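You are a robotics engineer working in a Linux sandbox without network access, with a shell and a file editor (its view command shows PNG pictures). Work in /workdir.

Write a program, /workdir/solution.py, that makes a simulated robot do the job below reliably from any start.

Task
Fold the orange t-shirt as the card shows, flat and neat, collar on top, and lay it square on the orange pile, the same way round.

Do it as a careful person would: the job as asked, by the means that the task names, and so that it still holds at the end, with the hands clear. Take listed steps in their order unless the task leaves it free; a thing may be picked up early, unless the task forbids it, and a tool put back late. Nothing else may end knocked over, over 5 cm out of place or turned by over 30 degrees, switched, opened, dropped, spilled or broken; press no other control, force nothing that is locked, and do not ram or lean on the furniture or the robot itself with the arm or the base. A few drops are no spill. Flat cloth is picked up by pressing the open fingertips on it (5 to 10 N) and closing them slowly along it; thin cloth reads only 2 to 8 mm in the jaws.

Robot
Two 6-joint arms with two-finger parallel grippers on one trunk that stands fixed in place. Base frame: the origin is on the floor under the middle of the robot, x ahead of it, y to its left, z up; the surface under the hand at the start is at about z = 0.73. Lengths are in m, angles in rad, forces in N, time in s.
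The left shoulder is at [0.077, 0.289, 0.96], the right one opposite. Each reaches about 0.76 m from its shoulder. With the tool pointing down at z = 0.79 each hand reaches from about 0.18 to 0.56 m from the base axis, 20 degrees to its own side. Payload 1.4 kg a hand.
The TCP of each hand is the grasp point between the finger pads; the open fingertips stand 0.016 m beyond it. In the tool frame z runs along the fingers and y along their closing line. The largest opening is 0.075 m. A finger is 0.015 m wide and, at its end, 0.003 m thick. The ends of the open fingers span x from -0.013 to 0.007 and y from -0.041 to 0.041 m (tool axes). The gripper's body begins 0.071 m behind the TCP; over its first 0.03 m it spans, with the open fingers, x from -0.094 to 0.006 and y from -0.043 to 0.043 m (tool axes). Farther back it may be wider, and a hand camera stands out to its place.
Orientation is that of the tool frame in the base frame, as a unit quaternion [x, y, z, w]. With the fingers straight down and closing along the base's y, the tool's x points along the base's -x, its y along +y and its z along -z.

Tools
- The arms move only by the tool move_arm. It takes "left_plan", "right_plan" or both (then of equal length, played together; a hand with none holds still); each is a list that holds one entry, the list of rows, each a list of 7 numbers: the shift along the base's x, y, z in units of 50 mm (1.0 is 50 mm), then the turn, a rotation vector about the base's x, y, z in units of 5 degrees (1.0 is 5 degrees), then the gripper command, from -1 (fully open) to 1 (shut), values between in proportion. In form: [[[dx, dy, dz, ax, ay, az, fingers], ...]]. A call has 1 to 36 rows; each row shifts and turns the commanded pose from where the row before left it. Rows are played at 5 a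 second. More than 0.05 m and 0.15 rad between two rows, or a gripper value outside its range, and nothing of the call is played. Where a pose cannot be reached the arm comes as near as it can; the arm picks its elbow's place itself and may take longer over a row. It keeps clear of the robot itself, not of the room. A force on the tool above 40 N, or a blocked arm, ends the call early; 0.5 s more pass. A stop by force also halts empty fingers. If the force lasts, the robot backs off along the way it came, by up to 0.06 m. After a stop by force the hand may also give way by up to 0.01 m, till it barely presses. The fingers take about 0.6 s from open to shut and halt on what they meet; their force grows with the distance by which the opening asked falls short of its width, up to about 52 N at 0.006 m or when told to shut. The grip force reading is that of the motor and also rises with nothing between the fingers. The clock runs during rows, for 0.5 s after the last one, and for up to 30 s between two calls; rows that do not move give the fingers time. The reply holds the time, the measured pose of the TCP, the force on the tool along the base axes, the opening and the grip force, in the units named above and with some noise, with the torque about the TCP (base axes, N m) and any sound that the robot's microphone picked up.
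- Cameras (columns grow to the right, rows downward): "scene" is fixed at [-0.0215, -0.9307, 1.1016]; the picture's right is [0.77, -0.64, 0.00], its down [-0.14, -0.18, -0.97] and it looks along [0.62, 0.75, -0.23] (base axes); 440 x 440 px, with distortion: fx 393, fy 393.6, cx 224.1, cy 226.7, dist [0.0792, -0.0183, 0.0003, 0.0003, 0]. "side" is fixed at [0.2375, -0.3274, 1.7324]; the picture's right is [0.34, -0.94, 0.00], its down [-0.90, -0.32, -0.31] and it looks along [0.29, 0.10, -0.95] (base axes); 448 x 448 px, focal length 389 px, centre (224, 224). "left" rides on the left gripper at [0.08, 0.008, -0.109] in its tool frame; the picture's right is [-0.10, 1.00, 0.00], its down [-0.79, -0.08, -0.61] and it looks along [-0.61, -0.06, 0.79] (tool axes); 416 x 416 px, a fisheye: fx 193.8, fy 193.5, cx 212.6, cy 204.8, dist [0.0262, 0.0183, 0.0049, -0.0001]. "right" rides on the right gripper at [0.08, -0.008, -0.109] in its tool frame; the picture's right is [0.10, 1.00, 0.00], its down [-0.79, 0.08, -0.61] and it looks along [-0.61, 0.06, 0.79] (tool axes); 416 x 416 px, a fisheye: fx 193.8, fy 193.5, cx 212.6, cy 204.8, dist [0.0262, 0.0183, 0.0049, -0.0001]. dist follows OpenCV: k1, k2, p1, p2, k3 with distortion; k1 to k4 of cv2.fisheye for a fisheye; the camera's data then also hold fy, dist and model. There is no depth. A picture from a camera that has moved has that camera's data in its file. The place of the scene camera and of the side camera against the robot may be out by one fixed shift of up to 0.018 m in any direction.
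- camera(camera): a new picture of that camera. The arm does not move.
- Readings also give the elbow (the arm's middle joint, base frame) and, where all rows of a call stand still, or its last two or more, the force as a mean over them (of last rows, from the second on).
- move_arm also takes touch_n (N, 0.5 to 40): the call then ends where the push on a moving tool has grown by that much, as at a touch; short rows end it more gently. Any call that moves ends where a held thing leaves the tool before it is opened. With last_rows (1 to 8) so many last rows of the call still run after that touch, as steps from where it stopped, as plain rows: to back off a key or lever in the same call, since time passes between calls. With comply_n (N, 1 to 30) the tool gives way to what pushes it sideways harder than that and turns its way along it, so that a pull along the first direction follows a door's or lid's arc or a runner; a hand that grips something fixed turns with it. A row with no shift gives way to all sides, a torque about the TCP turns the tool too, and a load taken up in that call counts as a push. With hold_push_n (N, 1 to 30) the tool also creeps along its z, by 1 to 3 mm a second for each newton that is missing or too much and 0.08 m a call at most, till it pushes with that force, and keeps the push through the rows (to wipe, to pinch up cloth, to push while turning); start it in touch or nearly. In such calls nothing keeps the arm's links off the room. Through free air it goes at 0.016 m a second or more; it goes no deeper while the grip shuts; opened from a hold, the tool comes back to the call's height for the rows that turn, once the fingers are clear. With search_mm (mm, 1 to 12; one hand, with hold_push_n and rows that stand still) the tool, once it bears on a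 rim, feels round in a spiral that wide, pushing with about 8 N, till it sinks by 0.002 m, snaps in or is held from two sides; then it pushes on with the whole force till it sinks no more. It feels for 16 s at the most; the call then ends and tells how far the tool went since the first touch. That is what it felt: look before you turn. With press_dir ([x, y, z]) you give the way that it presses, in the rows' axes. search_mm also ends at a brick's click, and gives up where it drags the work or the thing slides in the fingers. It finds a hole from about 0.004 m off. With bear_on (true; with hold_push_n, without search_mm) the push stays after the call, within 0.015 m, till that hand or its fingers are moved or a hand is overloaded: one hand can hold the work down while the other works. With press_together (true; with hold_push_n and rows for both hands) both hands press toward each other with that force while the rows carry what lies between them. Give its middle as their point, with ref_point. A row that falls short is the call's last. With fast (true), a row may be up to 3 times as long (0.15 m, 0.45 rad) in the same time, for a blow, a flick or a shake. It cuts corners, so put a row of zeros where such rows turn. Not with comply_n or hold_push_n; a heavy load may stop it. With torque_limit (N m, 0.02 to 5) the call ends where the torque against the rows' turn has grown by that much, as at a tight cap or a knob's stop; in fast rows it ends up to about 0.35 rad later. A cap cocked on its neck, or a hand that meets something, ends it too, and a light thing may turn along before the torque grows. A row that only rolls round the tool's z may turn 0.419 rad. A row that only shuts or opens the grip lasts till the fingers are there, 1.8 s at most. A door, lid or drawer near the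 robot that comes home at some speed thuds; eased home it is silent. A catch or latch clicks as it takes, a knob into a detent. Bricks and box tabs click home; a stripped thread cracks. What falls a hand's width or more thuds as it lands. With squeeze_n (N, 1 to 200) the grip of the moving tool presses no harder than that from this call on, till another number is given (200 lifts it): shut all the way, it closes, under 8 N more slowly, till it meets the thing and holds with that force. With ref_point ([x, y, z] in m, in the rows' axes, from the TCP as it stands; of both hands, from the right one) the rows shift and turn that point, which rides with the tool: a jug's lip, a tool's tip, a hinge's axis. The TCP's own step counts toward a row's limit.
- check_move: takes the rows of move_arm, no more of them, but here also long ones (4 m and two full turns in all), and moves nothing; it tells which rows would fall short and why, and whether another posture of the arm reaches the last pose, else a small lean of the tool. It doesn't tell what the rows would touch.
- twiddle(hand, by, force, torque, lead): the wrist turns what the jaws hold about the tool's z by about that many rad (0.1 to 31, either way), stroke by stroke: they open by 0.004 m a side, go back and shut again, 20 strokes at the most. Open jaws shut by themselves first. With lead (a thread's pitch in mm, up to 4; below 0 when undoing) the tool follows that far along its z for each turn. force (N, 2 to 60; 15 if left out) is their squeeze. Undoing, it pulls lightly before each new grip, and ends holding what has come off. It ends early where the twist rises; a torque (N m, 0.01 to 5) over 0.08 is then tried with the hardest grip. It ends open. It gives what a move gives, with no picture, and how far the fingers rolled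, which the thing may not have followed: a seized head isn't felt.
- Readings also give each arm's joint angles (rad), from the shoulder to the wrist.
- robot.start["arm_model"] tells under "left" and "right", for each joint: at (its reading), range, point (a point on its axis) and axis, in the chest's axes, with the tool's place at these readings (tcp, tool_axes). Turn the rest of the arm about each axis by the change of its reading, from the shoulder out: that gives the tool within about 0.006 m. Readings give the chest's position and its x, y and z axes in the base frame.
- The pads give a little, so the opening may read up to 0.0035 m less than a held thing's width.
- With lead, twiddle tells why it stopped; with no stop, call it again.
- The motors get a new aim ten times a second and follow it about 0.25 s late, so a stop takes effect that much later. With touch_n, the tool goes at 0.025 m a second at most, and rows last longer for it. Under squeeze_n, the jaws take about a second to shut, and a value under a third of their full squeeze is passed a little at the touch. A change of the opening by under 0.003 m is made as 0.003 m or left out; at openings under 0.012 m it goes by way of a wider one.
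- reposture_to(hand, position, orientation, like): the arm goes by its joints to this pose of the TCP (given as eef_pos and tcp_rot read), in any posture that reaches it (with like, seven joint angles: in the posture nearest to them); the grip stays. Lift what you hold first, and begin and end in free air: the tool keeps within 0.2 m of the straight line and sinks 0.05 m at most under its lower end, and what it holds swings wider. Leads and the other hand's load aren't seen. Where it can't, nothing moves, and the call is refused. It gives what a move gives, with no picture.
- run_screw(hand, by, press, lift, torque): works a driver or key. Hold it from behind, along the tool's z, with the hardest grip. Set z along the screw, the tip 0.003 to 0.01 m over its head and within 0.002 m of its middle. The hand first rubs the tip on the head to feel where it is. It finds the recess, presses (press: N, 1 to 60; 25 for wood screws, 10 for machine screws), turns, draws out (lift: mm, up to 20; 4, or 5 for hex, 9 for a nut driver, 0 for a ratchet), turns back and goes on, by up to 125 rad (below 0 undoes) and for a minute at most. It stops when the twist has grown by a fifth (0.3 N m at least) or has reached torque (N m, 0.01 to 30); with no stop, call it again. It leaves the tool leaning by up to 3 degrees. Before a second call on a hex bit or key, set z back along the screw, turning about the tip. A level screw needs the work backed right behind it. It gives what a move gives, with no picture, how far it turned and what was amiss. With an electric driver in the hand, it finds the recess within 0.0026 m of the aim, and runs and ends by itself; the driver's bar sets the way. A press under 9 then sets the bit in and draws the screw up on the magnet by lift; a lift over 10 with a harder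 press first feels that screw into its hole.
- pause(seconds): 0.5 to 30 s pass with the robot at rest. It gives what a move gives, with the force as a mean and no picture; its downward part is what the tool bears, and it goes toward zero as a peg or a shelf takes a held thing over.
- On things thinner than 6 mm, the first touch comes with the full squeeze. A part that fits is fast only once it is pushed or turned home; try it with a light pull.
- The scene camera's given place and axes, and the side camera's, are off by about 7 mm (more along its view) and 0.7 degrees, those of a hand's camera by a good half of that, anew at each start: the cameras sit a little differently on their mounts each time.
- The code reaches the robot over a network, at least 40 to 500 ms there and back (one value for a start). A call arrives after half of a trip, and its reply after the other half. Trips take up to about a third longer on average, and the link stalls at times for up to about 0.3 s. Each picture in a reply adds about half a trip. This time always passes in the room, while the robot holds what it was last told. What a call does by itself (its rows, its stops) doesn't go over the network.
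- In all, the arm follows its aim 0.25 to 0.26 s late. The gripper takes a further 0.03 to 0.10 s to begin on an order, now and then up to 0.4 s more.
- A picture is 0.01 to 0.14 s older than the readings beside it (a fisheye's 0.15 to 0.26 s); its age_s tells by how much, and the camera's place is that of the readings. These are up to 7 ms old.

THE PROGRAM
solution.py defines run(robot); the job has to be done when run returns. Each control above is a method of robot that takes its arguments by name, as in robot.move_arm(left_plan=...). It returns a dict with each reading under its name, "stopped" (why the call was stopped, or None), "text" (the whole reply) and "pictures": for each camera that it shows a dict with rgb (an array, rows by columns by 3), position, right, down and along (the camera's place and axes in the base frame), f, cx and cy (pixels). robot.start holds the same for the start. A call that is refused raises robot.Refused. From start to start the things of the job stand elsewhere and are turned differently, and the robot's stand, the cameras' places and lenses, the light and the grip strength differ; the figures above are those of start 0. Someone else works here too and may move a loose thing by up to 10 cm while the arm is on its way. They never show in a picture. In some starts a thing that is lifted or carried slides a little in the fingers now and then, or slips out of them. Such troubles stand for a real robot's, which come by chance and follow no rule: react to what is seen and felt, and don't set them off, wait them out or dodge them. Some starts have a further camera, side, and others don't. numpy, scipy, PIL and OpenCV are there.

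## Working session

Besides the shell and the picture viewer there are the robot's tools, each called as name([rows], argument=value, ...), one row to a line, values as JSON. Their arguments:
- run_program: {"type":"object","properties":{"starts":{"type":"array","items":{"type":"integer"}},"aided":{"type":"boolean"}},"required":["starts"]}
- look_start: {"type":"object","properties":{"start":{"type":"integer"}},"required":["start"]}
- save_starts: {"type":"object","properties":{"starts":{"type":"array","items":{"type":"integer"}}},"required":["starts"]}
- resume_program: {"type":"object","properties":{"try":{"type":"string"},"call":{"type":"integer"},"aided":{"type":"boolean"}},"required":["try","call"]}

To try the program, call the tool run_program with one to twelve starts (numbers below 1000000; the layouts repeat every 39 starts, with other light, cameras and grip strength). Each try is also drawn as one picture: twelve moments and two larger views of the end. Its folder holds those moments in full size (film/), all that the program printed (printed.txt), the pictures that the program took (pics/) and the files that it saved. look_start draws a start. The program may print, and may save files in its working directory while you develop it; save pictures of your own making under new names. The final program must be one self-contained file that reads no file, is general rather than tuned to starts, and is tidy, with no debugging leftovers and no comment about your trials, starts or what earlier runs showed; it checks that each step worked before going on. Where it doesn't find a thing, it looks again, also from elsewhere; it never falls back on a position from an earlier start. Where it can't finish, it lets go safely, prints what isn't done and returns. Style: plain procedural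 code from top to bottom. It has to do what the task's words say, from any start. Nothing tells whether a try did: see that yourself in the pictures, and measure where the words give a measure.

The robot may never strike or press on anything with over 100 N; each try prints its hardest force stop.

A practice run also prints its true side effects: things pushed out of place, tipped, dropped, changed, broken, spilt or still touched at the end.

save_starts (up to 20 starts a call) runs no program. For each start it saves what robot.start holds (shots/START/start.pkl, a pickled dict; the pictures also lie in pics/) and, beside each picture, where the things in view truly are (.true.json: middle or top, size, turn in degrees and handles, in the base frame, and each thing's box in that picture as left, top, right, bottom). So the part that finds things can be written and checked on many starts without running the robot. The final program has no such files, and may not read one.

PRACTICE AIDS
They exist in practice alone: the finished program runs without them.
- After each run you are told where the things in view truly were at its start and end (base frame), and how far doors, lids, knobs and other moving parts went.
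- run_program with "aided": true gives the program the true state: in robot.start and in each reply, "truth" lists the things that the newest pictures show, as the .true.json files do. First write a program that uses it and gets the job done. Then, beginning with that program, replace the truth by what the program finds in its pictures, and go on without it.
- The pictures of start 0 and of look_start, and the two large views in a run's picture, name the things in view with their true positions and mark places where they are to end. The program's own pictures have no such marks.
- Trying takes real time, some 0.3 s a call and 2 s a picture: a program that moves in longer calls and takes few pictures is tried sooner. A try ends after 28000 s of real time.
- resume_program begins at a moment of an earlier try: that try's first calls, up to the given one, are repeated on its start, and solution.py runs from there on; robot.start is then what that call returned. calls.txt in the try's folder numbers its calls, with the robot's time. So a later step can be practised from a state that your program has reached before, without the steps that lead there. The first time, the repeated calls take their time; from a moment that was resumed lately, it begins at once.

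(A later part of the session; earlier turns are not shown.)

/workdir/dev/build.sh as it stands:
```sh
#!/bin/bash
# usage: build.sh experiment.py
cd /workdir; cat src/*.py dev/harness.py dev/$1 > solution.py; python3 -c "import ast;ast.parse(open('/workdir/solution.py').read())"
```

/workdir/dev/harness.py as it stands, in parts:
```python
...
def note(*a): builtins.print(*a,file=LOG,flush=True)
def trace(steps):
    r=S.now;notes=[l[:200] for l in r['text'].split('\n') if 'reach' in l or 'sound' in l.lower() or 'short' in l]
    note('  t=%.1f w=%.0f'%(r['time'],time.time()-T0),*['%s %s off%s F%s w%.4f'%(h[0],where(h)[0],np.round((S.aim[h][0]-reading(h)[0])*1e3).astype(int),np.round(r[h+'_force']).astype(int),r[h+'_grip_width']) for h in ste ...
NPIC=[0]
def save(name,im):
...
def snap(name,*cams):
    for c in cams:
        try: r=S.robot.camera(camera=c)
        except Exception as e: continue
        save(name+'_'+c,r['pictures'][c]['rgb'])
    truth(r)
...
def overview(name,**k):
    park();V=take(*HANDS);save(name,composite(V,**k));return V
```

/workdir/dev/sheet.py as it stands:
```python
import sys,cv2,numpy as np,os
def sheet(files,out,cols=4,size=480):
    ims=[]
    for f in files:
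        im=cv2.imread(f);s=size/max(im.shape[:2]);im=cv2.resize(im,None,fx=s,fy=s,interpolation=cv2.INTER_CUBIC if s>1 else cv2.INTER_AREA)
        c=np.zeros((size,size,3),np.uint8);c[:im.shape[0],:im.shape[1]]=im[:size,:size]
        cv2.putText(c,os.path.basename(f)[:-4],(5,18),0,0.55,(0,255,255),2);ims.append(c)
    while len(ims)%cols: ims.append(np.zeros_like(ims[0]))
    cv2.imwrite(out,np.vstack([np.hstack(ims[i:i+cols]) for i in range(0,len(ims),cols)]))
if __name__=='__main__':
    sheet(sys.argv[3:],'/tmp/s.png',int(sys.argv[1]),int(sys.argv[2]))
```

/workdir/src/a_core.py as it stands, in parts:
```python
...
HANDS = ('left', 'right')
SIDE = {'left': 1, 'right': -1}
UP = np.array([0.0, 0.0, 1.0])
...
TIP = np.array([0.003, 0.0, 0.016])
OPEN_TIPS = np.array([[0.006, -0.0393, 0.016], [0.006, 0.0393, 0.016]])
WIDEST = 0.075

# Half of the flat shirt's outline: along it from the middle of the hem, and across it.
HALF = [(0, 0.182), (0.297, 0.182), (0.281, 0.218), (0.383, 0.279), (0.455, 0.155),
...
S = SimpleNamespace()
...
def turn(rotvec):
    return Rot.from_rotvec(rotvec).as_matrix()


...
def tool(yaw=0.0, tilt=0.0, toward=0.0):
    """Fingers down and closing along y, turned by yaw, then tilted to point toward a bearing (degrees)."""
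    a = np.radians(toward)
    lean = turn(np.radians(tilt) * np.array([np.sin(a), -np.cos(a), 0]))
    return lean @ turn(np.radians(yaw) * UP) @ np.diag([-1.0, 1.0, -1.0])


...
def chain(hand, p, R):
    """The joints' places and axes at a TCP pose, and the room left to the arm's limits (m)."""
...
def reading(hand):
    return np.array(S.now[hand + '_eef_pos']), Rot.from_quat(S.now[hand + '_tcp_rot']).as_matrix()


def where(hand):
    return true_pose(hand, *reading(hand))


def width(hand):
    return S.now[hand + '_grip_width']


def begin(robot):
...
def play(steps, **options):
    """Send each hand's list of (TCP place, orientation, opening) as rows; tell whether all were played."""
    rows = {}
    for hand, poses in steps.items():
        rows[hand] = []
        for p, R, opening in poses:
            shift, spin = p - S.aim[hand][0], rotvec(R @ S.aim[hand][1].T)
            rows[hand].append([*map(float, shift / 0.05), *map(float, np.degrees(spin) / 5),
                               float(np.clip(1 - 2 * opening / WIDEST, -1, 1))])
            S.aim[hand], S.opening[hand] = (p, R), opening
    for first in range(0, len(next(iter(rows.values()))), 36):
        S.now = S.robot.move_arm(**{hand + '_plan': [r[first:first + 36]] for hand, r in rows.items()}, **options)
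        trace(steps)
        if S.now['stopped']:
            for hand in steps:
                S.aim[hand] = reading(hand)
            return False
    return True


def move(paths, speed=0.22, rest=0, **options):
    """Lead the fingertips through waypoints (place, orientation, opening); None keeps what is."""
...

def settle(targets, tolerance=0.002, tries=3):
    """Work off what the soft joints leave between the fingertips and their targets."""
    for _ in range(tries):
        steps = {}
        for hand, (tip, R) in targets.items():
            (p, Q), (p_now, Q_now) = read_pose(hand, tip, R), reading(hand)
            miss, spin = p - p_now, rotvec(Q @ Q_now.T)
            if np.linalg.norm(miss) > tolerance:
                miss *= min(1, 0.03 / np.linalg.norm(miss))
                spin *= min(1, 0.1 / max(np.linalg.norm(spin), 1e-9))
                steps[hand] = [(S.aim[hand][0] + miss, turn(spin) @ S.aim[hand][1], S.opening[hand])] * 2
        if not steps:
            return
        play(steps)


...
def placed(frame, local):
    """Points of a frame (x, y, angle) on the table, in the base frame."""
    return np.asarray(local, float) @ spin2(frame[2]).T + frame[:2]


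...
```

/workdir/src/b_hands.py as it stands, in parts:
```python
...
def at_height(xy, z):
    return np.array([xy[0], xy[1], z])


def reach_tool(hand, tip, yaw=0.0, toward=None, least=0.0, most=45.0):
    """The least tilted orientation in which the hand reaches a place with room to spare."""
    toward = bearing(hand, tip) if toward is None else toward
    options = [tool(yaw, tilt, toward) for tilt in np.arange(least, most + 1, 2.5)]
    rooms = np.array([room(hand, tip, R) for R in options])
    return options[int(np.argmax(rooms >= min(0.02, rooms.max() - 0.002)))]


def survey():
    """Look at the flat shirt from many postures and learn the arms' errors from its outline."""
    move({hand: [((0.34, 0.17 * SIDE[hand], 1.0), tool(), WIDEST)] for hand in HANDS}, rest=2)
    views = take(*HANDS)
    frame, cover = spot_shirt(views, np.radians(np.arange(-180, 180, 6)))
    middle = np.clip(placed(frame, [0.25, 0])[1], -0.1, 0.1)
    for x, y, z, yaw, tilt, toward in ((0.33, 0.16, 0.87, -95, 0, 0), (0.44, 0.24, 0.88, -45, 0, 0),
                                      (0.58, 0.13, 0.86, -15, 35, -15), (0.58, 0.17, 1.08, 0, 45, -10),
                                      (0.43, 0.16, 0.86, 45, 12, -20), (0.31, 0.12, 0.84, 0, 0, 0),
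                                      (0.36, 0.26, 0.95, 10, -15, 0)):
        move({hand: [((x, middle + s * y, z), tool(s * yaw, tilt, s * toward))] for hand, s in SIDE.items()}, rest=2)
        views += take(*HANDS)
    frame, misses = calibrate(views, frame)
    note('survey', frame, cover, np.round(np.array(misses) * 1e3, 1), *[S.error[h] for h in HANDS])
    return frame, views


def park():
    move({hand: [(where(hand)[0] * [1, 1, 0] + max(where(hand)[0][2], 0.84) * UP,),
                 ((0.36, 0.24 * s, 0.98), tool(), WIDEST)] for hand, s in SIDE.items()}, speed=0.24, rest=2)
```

```bash
cd /workdir/src; python3 - <<'E'
s=open('a_core.py').read()
s=s.replace('''        if S.now['stopped']:
            for hand in steps:
                S.aim[hand] = reading(hand)
            return False
    return True
''','''        if S.now['stopped'] or 'out of reach' in S.now['text']:
            for hand in steps:
                if S.now['stopped'] or hand + ' hand out of reach' in S.now['text']:
                    S.aim[hand] = reading(hand)
            return False
    return True
''')
s=s.replace('''def settle(targets''','''def give(hand, p, R, force):
    """How far the aim must lead the TCP (shift and turn) for the fingertips to push with a force."""
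    points, axes, _ = chain(hand, p, R)
    torques = np.cross(axes, p + R @ TIP - points) @ force
    return (torques / STIFFNESS) @ np.hstack([np.cross(axes, p - points), axes])


def settle(targets''')
s=s.replace("WIDEST = 0.075\n","WIDEST = 0.075\nSTIFFNESS = np.array([80, 80, 80, 20, 10, 10])\n")
open('a_core.py','w').write(s)
s=open('b_hands.py').read()
s=s.replace("((0.34, 0.17 * SIDE[hand], 1.0), tool(), WIDEST)","((0.36, 0.17 * SIDE[hand], 0.99), tool(0, 10), WIDEST)")
s=s.replace("(0.58, 0.17, 1.08, 0, 45, -10)","(0.56, 0.17, 1.05, 0, 50, -10)").replace("(0.36, 0.26, 0.95, 10, -15, 0)","(0.3, 0.26, 0.88, 10, -12, 0)")
s=s.replace("((0.36, 0.24 * s, 0.98), tool(), WIDEST)","((0.4, 0.24 * s, 0.98), tool(0, 12), WIDEST)")
open('b_hands.py','w').write(s)
s=open('../dev/harness.py').read()
s=s.replace("def trace(steps):\n","REC=[]\ndef trace(steps):\n    REC.append((dict(S.aim),{k:v for k,v in S.now.items() if k not in('pictures','truth')}));pickle.dump(REC,open('rec.pkl','wb'))\n")
open('../dev/harness.py','w').write(s)
E
cat > /workdir/dev/e3.py <<'E'
def pinch(G,w,force=8,n=5):
    move({h:[(at_height(p,0.80),R,w),(at_height(p,0.748),)] for h,(p,R) in G.items()},rest=1)
    settle({h:(at_height(p,0.748),R) for h,(p,R) in G.items()},tries=1)
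    st={}
    for h,(p,R) in G.items():
        g=give(h,*reading(h),-force*UP);a,Q=S.aim[h];b=a-(where(h)[0][2]-0.733)*UP
        st[h]=[(b,Q,w)]+[(b+g[:3]*t,turn(g[3:]*t)@Q,w) for t in(0.5,1,1)]
    play(st)
    play({h:[(S.aim[h][0]-1e-4*k*UP,S.aim[h][1],x) for k,x in enumerate(list(np.linspace(w,0,n+1)[1:])+[0,0],1)] for h in G})
    note('PINCH',force,w,[(h,where(h)[0]-at_height(G[h][0],0.733),width(h)) for h in G])
def seq(*W): return {h:[w[h] for w in W] for h in HANDS}
def sysid():
    rng=np.random.default_rng(0)
    for x,y,z,yaw,tilt in[(0.36,0.17,0.99,0,10),(0.58,0.13,0.86,-15,35),(0.56,0.17,1.05,0,50),(0.43,0.16,0.86,45,12),(0.3,0.2,0.85,0,0)]:
        move({h:[((x,s*y,z),tool(s*yaw,tilt))] for h,s in SIDE.items()})
        for k in range(3): S.now=S.robot.pause(seconds=0.5);trace(HANDS)
        for k in range(6):
            d=rng.normal(size=3)*0.025;a=rng.normal(size=3)*0.08
            move({h:[(np.array([x,s*y,z])+d,turn(a)@tool(s*yaw,tilt))] for h,s in SIDE.items()},rest=2)
    for x,y,tilt in [(0.3,0.36,0),(0.5,0.42,10),(0.66,0.33,40)]:
        R=tool(0,tilt)
        move({'left':[((x,y,0.8),R,0.04),((x,y,0.745),)]},rest=2)
        for k in range(7): move({'left':[((x,y,0.738-0.006*k),)]},rest=1)
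        move({'left':[((x,y,0.82),)]},rest=1)
def run(robot):
    begin(robot)
    if START in(16,4,6): return sysid()
    frame,views=survey()
    V={0:'Q1',39:'Q2',8:'Q3',47:'Q4',78:'Q5',9:'P1',12:'P2',86:'R1'}[START]
    c=frame[1]+0.04
    if V[0]=='Q':
        yaw={'Q4':60}.get(V,0)
        G={h:(placed(frame,[0.015 if yaw==0 else 0.024,s*(0.157 if yaw==0 else 0.165)]),tool(s*yaw,-20 if yaw==0 else -12,0)) for h,s in SIDE.items()}
        pinch(G,0.04);yy=(where('left')[0][1]-where('right')[0][1])/2
        def wp(x,z,yw,tilt,tw): return {h:((x,c+s*yy,z),tool(s*yw,tilt,s*tw)) for h,s in SIDE.items()}
        top={'Q2':1.215,'Q5':1.19}.get(V,1.24)
        move(seq(wp(0.30,0.85,yaw,0,0),wp(0.36,1.0,yaw/2,30,0),wp(0.36,1.15,0,65,-20),wp(0.28,top,-40,85,-40)),rest=2)
        snap('hang','scene','side')
        move(seq(wp(0.42,top-0.125,-20,70,-20),wp(0.56,top-0.265,-10,55,-10),wp(0.70,0.80,-10,55,-10)),speed=0.24 if V=='Q3' else 0.15,rest=1)
        snap('laid','scene','side')
    if V[0]=='P':
        x,y=(0.372,0.247) if V=='P1' else (0.405,0.2)
        G={h:(placed(frame,[x,s*y]),reach_tool(h,at_height(placed(frame,[x,s*y]),0.735),toward=0)) for h,s in SIDE.items()}
        pinch(G,0.04);yy=(where('left')[0][1]-where('right')[0][1])/2
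        def wp(x,z,yw,tilt,tw): return {h:((x,c+0.03+s*yy,z),tool(s*yw,tilt,s*tw)) for h,s in SIDE.items()}
        move(seq(wp(0.57,0.90,0,50,0),wp(0.62,1.08,0,75,0),wp(0.70,0.76+x,0,88,0)),rest=2);snap('hang','scene','side')
        move(seq(wp(0.56,0.62+x,0,70,0),wp(0.42,0.48+x,0,50,0),wp(0.345,0.755,0,38,0)),speed=0.18,rest=1);snap('laid','scene','side')
    if V[0]=='R':
        a=placed(frame,[0.015,-0.157]);b=placed(frame,[0.372,-0.247])
        G={'left':(a,tool(0,25,-80)),'right':(b,reach_tool('right',at_height(b,0.735),toward=0))}
        move({'right':[((0.5,-0.3,0.95),tool(0,20))]})
        pinch(G,0.04);D=np.linalg.norm(where('left')[0]-where('right')[0])
        def wp(x,y,z,dz,ang,tl,tr):
            d=np.array([np.cos(np.radians(ang)),np.sin(np.radians(ang)),0])*np.sqrt(D*D-dz*dz)/2
            return {'left':(np.array([x,y,z])-d,tl),'right':(np.array([x,y,z+dz])+d,tr)}
        move(seq(wp(0.44,-0.05,0.9,0.04,-25,tool(0,30,-60),tool(0,45,0)),wp(0.42,0.05,1.08,0.08,-60,tool(-30,60,-40),tool(20,70,20)),wp(0.3,0.1,1.2,0.085,-90,tool(-40,85,-40),tool(40,90,40))),rest=2)
        snap('hang','scene','side')
        move(seq(wp(0.46,0.1,1.04,0.085,-90,tool(0,65,0),tool(20,70,20)),wp(0.68,0.1,0.83,0.085,-90,tool(0,50,0),tool(20,60,20))),speed=0.18,rest=1);snap('laid','scene','side')
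        move({'left':[((0.62,0.285,0.81),tool(0,40)),((0.57,0.285,0.755),tool(0,25))],'right':[((0.58,-0.075,0.87),tool(10,40,20)),((0.48,-0.075,0.755),tool(10,15,20))]},speed=0.15)
    move({h:[(None,None,0.03),(None,),(where(h)[0]+[0,0,0.08],)] for h in HANDS},speed=0.15)
    overview('end');snap('end','side')
E
/workdir/dev/build.sh e3.py
```

```text
(no output)
```

run_program(starts=[16,4,0,39,8,47,78,9,12,86])

```text
start 16: the program ran to its end; ended at 122 s after 77 calls; force stops 0; side effects: none; picture: runs/008_start16/film.png
truly, at the start (base frame, m): orange t-shirt middle [0.484, -0.05, 0.732], its own corners (two of the hem, then the upper outer ends) [[0.224, 0.132, 0.732], [0.224, -0.232, 0.733], [0.611, -0.325, 0.733], [0.611, 0.224, 0.733]], the middle of its top edge [0.708, -0.05, 0.732], 100% lying open; folded orange t-shirt middle [0.37, -0.428, 0.761], turned -91.0 degrees; folded orange t-shirt middle [0.367, -0.426, 0.74], turned -93.0 degrees
truly, at the end (base frame, m): orange t-shirt middle [0.484, -0.05, 0.732], its own corners (two of the hem, then the upper outer ends) [[0.224, 0.132, 0.732], [0.224, -0.232, 0.733], [0.611, -0.325, 0.733], [0.611, 0.224, 0.733]], the middle of its top edge [0.708, -0.05, 0.732], 100% lying open; small green beer bottle middle [0.517, 0.503, 0.8], turned 60.0 degrees; folded orange t-shirt middle [0.367, -0.426, 0.74], turned -93.0 degrees; folded orange t-shirt middle [0.37, -0.428, 0.761], turned -91.0 degrees; small brown beer bottle middle [0.43, 0.503, 0.8], turned -10.0 degrees; small green beer bottle middle [0.517, 0.589, 0.8], turned 20.0 degrees; small brown beer bottle middle [0.43, 0.589, 0.8], turned -50.0 degrees; small green beer bottle middle [0.517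, 0.675, 0.8], turned -20.0 degrees; small brown beer bottle middle [0.43, 0.675, 0.8], turned -90.0 degrees; caddy floor middle [0.31, 0.585, 0.759], turned -90.0 degrees

start 4: the program ran to its end; ended at 121 s after 77 calls; force stops 0; side effects: none; picture: runs/008_start4/film.png
truly, at the start (base frame, m): orange t-shirt middle [0.434, 0.0, 0.732], its own corners (two of the hem, then the upper outer ends) [[0.174, 0.182, 0.732], [0.174, -0.182, 0.733], [0.561, -0.275, 0.733], [0.561, 0.274, 0.733]], the middle of its top edge [0.658, 0.0, 0.732], 100% lying open; folded orange t-shirt middle [0.333, -0.378, 0.761], turned -105.0 degrees; folded orange t-shirt middle [0.331, -0.377, 0.74], turned -107.0 degrees; small brown beer bottle middle [0.38, 0.553, 0.8], turned -10.0 degrees; small green beer bottle middle [0.467, 0.553, 0.8], turned 60.0 degrees
truly, at the end (base frame, m): orange t-shirt middle [0.434, 0.0, 0.732], its own corners (two of the hem, then the upper outer ends) [[0.174, 0.182, 0.732], [0.174, -0.182, 0.733], [0.561, -0.275, 0.733], [0.561, 0.274, 0.733]], the middle of its top edge [0.658, 0.0, 0.732], 100% lying open; folded orange t-shirt middle [0.333, -0.378, 0.761], turned -105.0 degrees; folded orange t-shirt middle [0.331, -0.377, 0.74], turned -107.0 degrees; small green beer bottle middle [0.467, 0.553, 0.8], turned 60.0 degrees; small brown beer bottle middle [0.38, 0.553, 0.8], turned -10.0 degrees; small green beer bottle middle [0.467, 0.639, 0.8], turned 20.0 degrees; small brown beer bottle middle [0.38, 0.639, 0.8], turned -50.0 degrees; small green beer bottle middle [0.467, 0.725, 0.8], turned -20.0 degrees

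start 0: the program ran to its end; ended at 54 s after 39 calls; force stops 0; side effects: none; picture: runs/008_start0/film.png
truly, at the start (base frame, m): orange t-shirt middle [0.484, -0.05, 0.732], its own corners (two of the hem, then the upper outer ends) [[0.224, 0.132, 0.732], [0.224, -0.232, 0.733], [0.611, -0.325, 0.733], [0.611, 0.224, 0.733]], the middle of its top edge [0.708, -0.05, 0.732], 100% lying open; folded orange t-shirt middle [0.345, -0.417, 0.761], turned -88.0 degrees; folded orange t-shirt middle [0.342, -0.413, 0.74], turned -91.0 degrees
truly, at the end (base frame, m): orange t-shirt middle [0.551, -0.014, 0.739], its own corners (two of the hem, then the upper outer ends) [[0.698, 0.142, 0.736], [0.679, -0.178, 0.739], [0.456, -0.189, 0.731], [0.436, 0.178, 0.731]], the middle of its top edge [0.42, -0.025, 0.732], 66% lying open; folded orange t-shirt middle [0.345, -0.417, 0.761], turned -88.0 degrees; folded orange t-shirt middle [0.342, -0.413, 0.74], turned -91.0 degrees; small brown beer bottle middle [0.43, 0.503, 0.8], turned -10.0 degrees; small green beer bottle middle [0.517, 0.503, 0.8], turned 60.0 degrees; small brown beer bottle middle [0.43, 0.589, 0.8], turned -50.0 degrees; small green beer bottle middle [0.517, 0.589, 0.8], turned 20.0 degrees; caddy floor middle [0.31, 0.585, 0.759], turned -90.0 degrees

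start 39: the program ran to its end; ended at 54 s after 39 calls; force stops 0; side effects: none; picture: runs/008_start39/film.png
truly, at the start (base frame, m): orange t-shirt middle [0.484, -0.05, 0.732], its own corners (two of the hem, then the upper outer ends) [[0.224, 0.132, 0.732], [0.224, -0.232, 0.733], [0.611, -0.325, 0.733], [0.611, 0.224, 0.733]], the middle of its top edge [0.708, -0.05, 0.732], 100% lying open; folded orange t-shirt middle [0.345, -0.417, 0.761], turned -88.0 degrees; folded orange t-shirt middle [0.342, -0.413, 0.74], turned -91.0 degrees
truly, at the end (base frame, m): orange t-shirt middle [0.558, -0.011, 0.738], its own corners (two of the hem, then the upper outer ends) [[0.69, 0.143, 0.739], [0.672, -0.175, 0.741], [0.433, -0.212, 0.739], [0.445, 0.174, 0.748]], the middle of its top edge [0.356, -0.014, 0.735], 70% lying open; folded orange t-shirt middle [0.345, -0.417, 0.761], turned -88.0 degrees; folded orange t-shirt middle [0.342, -0.413, 0.74], turned -91.0 degrees; small brown beer bottle middle [0.43, 0.503, 0.8], turned -10.0 degrees; small green beer bottle middle [0.517, 0.503, 0.8], turned 60.0 degrees; small brown beer bottle middle [0.43, 0.589, 0.8], turned -50.0 degrees; small green beer bottle middle [0.517, 0.589, 0.8], turned 20.0 degrees; caddy floor middle [0.31, 0.585, 0.759], turned -90.0 degrees

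start 8: the program ran to its end; ended at 56 s after 39 calls; force stops 0; side effects: none; picture: runs/008_start8/film.png
truly, at the start (base frame, m): orange t-shirt middle [0.484, 0.05, 0.732], its own corners (two of the hem, then the upper outer ends) [[0.224, 0.232, 0.732], [0.224, -0.132, 0.733], [0.611, -0.224, 0.733], [0.611, 0.324, 0.733]], the middle of its top edge [0.708, 0.05, 0.732], 100% lying open; folded orange t-shirt middle [0.394, -0.347, 0.761], turned -75.0 degrees; folded orange t-shirt middle [0.393, -0.338, 0.74], turned -78.0 degrees
truly, at the end (base frame, m): orange t-shirt middle [0.576, 0.089, 0.739], its own corners (two of the hem, then the upper outer ends) [[0.679, 0.249, 0.74], [0.695, -0.067, 0.736], [0.478, -0.081, 0.731], [0.499, 0.289, 0.733]], the middle of its top edge [0.391, 0.087, 0.732], 64% lying open; folded orange t-shirt middle [0.394, -0.347, 0.761], turned -75.0 degrees; folded orange t-shirt middle [0.393, -0.338, 0.74], turned -78.0 degrees; small brown beer bottle middle [0.43, 0.603, 0.8], turned -10.0 degrees; small green beer bottle middle [0.517, 0.603, 0.8], turned 60.0 degrees; folding card middle [0.784, -0.38, 0.863], turned -90.0 degrees

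start 47: the program ran to its end; ended at 54 s after 39 calls; force stops 0; side effects: none; picture: runs/008_start47/film.png
truly, at the start (base frame, m): orange t-shirt middle [0.484, 0.05, 0.732], its own corners (two of the hem, then the upper outer ends) [[0.224, 0.232, 0.732], [0.224, -0.132, 0.733], [0.611, -0.225, 0.733], [0.611, 0.324, 0.733]], the middle of its top edge [0.708, 0.05, 0.732], 100% lying open; folded orange t-shirt middle [0.394, -0.347, 0.761], turned -75.0 degrees; folded orange t-shirt middle [0.393, -0.338, 0.74], turned -78.0 degrees
truly, at the end (base frame, m): orange t-shirt middle [0.47, 0.049, 0.732], its own corners (two of the hem, then the upper outer ends) [[0.21, 0.224, 0.732], [0.215, -0.133, 0.735], [0.599, -0.222, 0.732], [0.592, 0.325, 0.732]], the middle of its top edge [0.694, 0.052, 0.732], 100% lying open; folded orange t-shirt middle [0.394, -0.347, 0.761], turned -75.0 degrees; folded orange t-shirt middle [0.393, -0.338, 0.74], turned -78.0 degrees; small brown beer bottle middle [0.43, 0.603, 0.8], turned -10.0 degrees; small green beer bottle middle [0.517, 0.603, 0.8], turned 60.0 degrees; folding card middle [0.784, -0.38, 0.863], turned -90.0 degrees

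start 78: the program ran to its end; ended at 63 s after 39 calls; force stops 0; side effects: none; picture: runs/008_start78/film.png
truly, at the start (base frame, m): orange t-shirt middle [0.484, -0.05, 0.732], its own corners (two of the hem, then the upper outer ends) [[0.224, 0.132, 0.732], [0.224, -0.232, 0.733], [0.611, -0.325, 0.733], [0.611, 0.224, 0.733]], the middle of its top edge [0.708, -0.05, 0.732], 100% lying open; folded orange t-shirt middle [0.345, -0.417, 0.761], turned -88.0 degrees; folded orange t-shirt middle [0.342, -0.413, 0.74], turned -91.0 degrees; small brown beer bottle middle [0.43, 0.503, 0.8], turned -10.0 degrees
truly, at the end (base frame, m): orange t-shirt middle [0.548, -0.02, 0.737], its own corners (two of the hem, then the upper outer ends) [[0.685, 0.148, 0.737], [0.683, -0.182, 0.741], [0.448, -0.203, 0.731], [0.418, 0.19, 0.745]], the middle of its top edge [0.334, -0.03, 0.738], 76% lying open; folded orange t-shirt middle [0.345, -0.417, 0.761], turned -88.0 degrees; folded orange t-shirt middle [0.342, -0.413, 0.74], turned -91.0 degrees; small brown beer bottle middle [0.43, 0.503, 0.8], turned -10.0 degrees; small green beer bottle middle [0.517, 0.503, 0.8], turned 60.0 degrees; small brown beer bottle middle [0.43, 0.589, 0.8], turned -50.0 degrees; small green beer bottle middle [0.517, 0.589, 0.8], turned 20.0 degrees; caddy floor middle [0.31, 0.585, 0.759], turned -90.0 degrees

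start 9: the program ran to its end; ended at 48 s after 39 calls; force stops 0; side effects: none; picture: runs/008_start9/film.png
truly, at the start (base frame, m): orange t-shirt middle [0.434, 0.0, 0.732], its own corners (two of the hem, then the upper outer ends) [[0.174, 0.182, 0.732], [0.174, -0.182, 0.733], [0.561, -0.275, 0.733], [0.561, 0.274, 0.733]], the middle of its top edge [0.658, 0.0, 0.732], 100% lying open; folded orange t-shirt middle [0.391, -0.419, 0.761], turned -77.0 degrees; folded orange t-shirt middle [0.391, -0.409, 0.74], turned -80.0 degrees; small brown beer bottle middle [0.38, 0.553, 0.8], turned -10.0 degrees; small green beer bottle middle [0.467, 0.553, 0.8], turned 60.0 degrees
truly, at the end (base frame, m): orange t-shirt middle [0.445, 0.068, 0.735], its own corners (two of the hem, then the upper outer ends) [[0.667, 0.256, 0.733], [0.676, -0.103, 0.732], [0.366, -0.184, 0.751], [0.36, 0.321, 0.738]], the middle of its top edge [0.443, 0.066, 0.736], 73% lying open; folded orange t-shirt middle [0.391, -0.419, 0.761], turned -77.0 degrees; folded orange t-shirt middle [0.391, -0.409, 0.74], turned -80.0 degrees; small brown beer bottle middle [0.38, 0.553, 0.8], turned -10.0 degrees; small green beer bottle middle [0.467, 0.553, 0.8], turned 60.0 degrees; folding card middle [0.728, -0.427, 0.863], turned -90.0 degrees

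start 12: the program ran to its end; ended at 57 s after 39 calls; force stops 0; side effects: none; picture: runs/008_start12/film.png
truly, at the start (base frame, m): orange t-shirt middle [0.434, 0.0, 0.732], its own corners (two of the hem, then the upper outer ends) [[0.174, 0.182, 0.732], [0.174, -0.182, 0.733], [0.561, -0.275, 0.733], [0.561, 0.274, 0.733]], the middle of its top edge [0.658, 0.0, 0.732], 100% lying open; folded orange t-shirt middle [0.317, -0.372, 0.761], turned -89.0 degrees; folded orange t-shirt middle [0.314, -0.369, 0.74], turned -91.0 degrees; small brown beer bottle middle [0.38, 0.553, 0.8], turned -10.0 degrees; small green beer bottle middle [0.467, 0.553, 0.8], turned 60.0 degrees
truly, at the end (base frame, m): orange t-shirt middle [0.449, 0.07, 0.736], its own corners (two of the hem, then the upper outer ends) [[0.667, 0.251, 0.731], [0.668, -0.103, 0.731], [0.381, -0.141, 0.746], [0.366, 0.291, 0.756]], the middle of its top edge [0.422, 0.07, 0.736], 75% lying open; folded orange t-shirt middle [0.317, -0.372, 0.761], turned -89.0 degrees; folded orange t-shirt middle [0.314, -0.369, 0.74], turned -91.0 degrees; small brown beer bottle middle [0.38, 0.553, 0.8], turned -10.0 degrees; small green beer bottle middle [0.467, 0.553, 0.8], turned 60.0 degrees; folding card middle [0.721, -0.423, 0.863], turned -93.0 degrees; small brown beer bottle middle [0.38, 0.639, 0.8], turned -50.0 degrees

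start 86: the program ran to its end; ended at 65 s after 41 calls; force stops 0; side effects: none; picture: runs/008_start86/film.png
truly, at the start (base frame, m): orange t-shirt middle [0.484, 0.05, 0.732], its own corners (two of the hem, then the upper outer ends) [[0.224, 0.232, 0.732], [0.224, -0.132, 0.733], [0.611, -0.224, 0.733], [0.611, 0.324, 0.733]], the middle of its top edge [0.708, 0.05, 0.732], 100% lying open; folded orange t-shirt middle [0.394, -0.347, 0.761], turned -75.0 degrees; folded orange t-shirt middle [0.393, -0.338, 0.74], turned -78.0 degrees
truly, at the end (base frame, m): orange t-shirt middle [0.532, -0.058, 0.746], its own corners (two of the hem, then the upper outer ends) [[0.297, -0.031, 0.732], [0.513, -0.109, 0.732], [0.517, -0.083, 0.771], [0.43, -0.03, 0.731]], the middle of its top edge [0.656, -0.113, 0.732], 32% lying open; small green beer bottle middle [0.517, 0.603, 0.8], turned 60.0 degrees; small brown beer bottle middle [0.43, 0.603, 0.8], turned -10.0 degrees; folded orange t-shirt middle [0.394, -0.347, 0.761], turned -75.0 degrees; folded orange t-shirt middle [0.393, -0.338, 0.74], turned -78.0 degrees; small green beer bottle middle [0.517, 0.689, 0.8], turned 20.0 degrees; folding card middle [0.784, -0.38, 0.863], turned -90.0 degrees; small brown beer bottle middle [0.43, 0.689, 0.8], turned -50.0 degrees
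```

```bash
cd /workdir/runs; for i in 0 39 8 47 78 9 12 86; do echo == $i $(grep -E 'PINCH|refused' 008_start$i/log.txt | sed 's/array//g' | cut -c1-170); grep -o 'hand out of reach.*' 008_start$i/log.txt | cut -c50-130; done; python3 ../dev/sheet.py 4 400 008_start{0,39,78}/v0{1,3,2,6}*.jpg 008_start9/v0{1,3,2,6}*.jpg
```

```text
== 0 PINCH 8 0.04 [('left', ([-0.0019, -0.0051, 0.0033]), 0.0032), ('right', ([-0.0023, 0.0071, 0.0034]), 0.003)]
== 39 PINCH 8 0.04 [('left', ([-0.0015, -0.005 , 0.0048]), 0.0032), ('right', ([-0.0022, 0.006 , 0.0031]), 0.0032)]
== 8 PINCH 8 0.04 [('left', ([-0.0041, -0.0066, 0.0032]), 0.0032), ('right', ([-0.0015, 0.0073, 0.0043]), 0.0029)]
== 47 PINCH 8 0.04 [('left', ([ 0.0072, -0.0046, -0. ]), 0.0), ('right', ([ 0.009 , 0.0052, -0. ]), 0.0)]
== 78 PINCH 8 0.04 [('left', ([-0.0042, -0.0062, 0.0047]), 0.0031), ('right', ([-0.0025, 0.0068, 0.0044]), 0.0034)]
== 9 PINCH 8 0.04 [('left', ([-0.0028, -0.0022, 0.0002]), 0.003), ('right', ([-0.0009, 0.0003, -0.0023]), 0.0033)]
== 12 PINCH 8 0.04 [('left', ([ 0.0013, -0.0056, -0.0029]), 0.0026), ('right', ([0.0005, 0.0031, 0.0003]), 0.0026)]
== 86 PINCH 8 0.04 [('left', ([-0.0017, 0.002 , 0.0398]), 0.0), ('right', ([0.0057, 0.0013, 0.0022]), 0.002)]
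an: row 12 (row 12: the arm would meet the robot's body; short by 0.021 m and 0.0
an: row 1 (row 1: the arm would meet the robot's body; short by 0.024 m and 0.017
an: row 1 (row 1: the arm would meet the robot's body; short by 0.039 m and 0.0 r
an: row 1 (row 1: the arm can't take that pose from this posture; short by 0.025 
```

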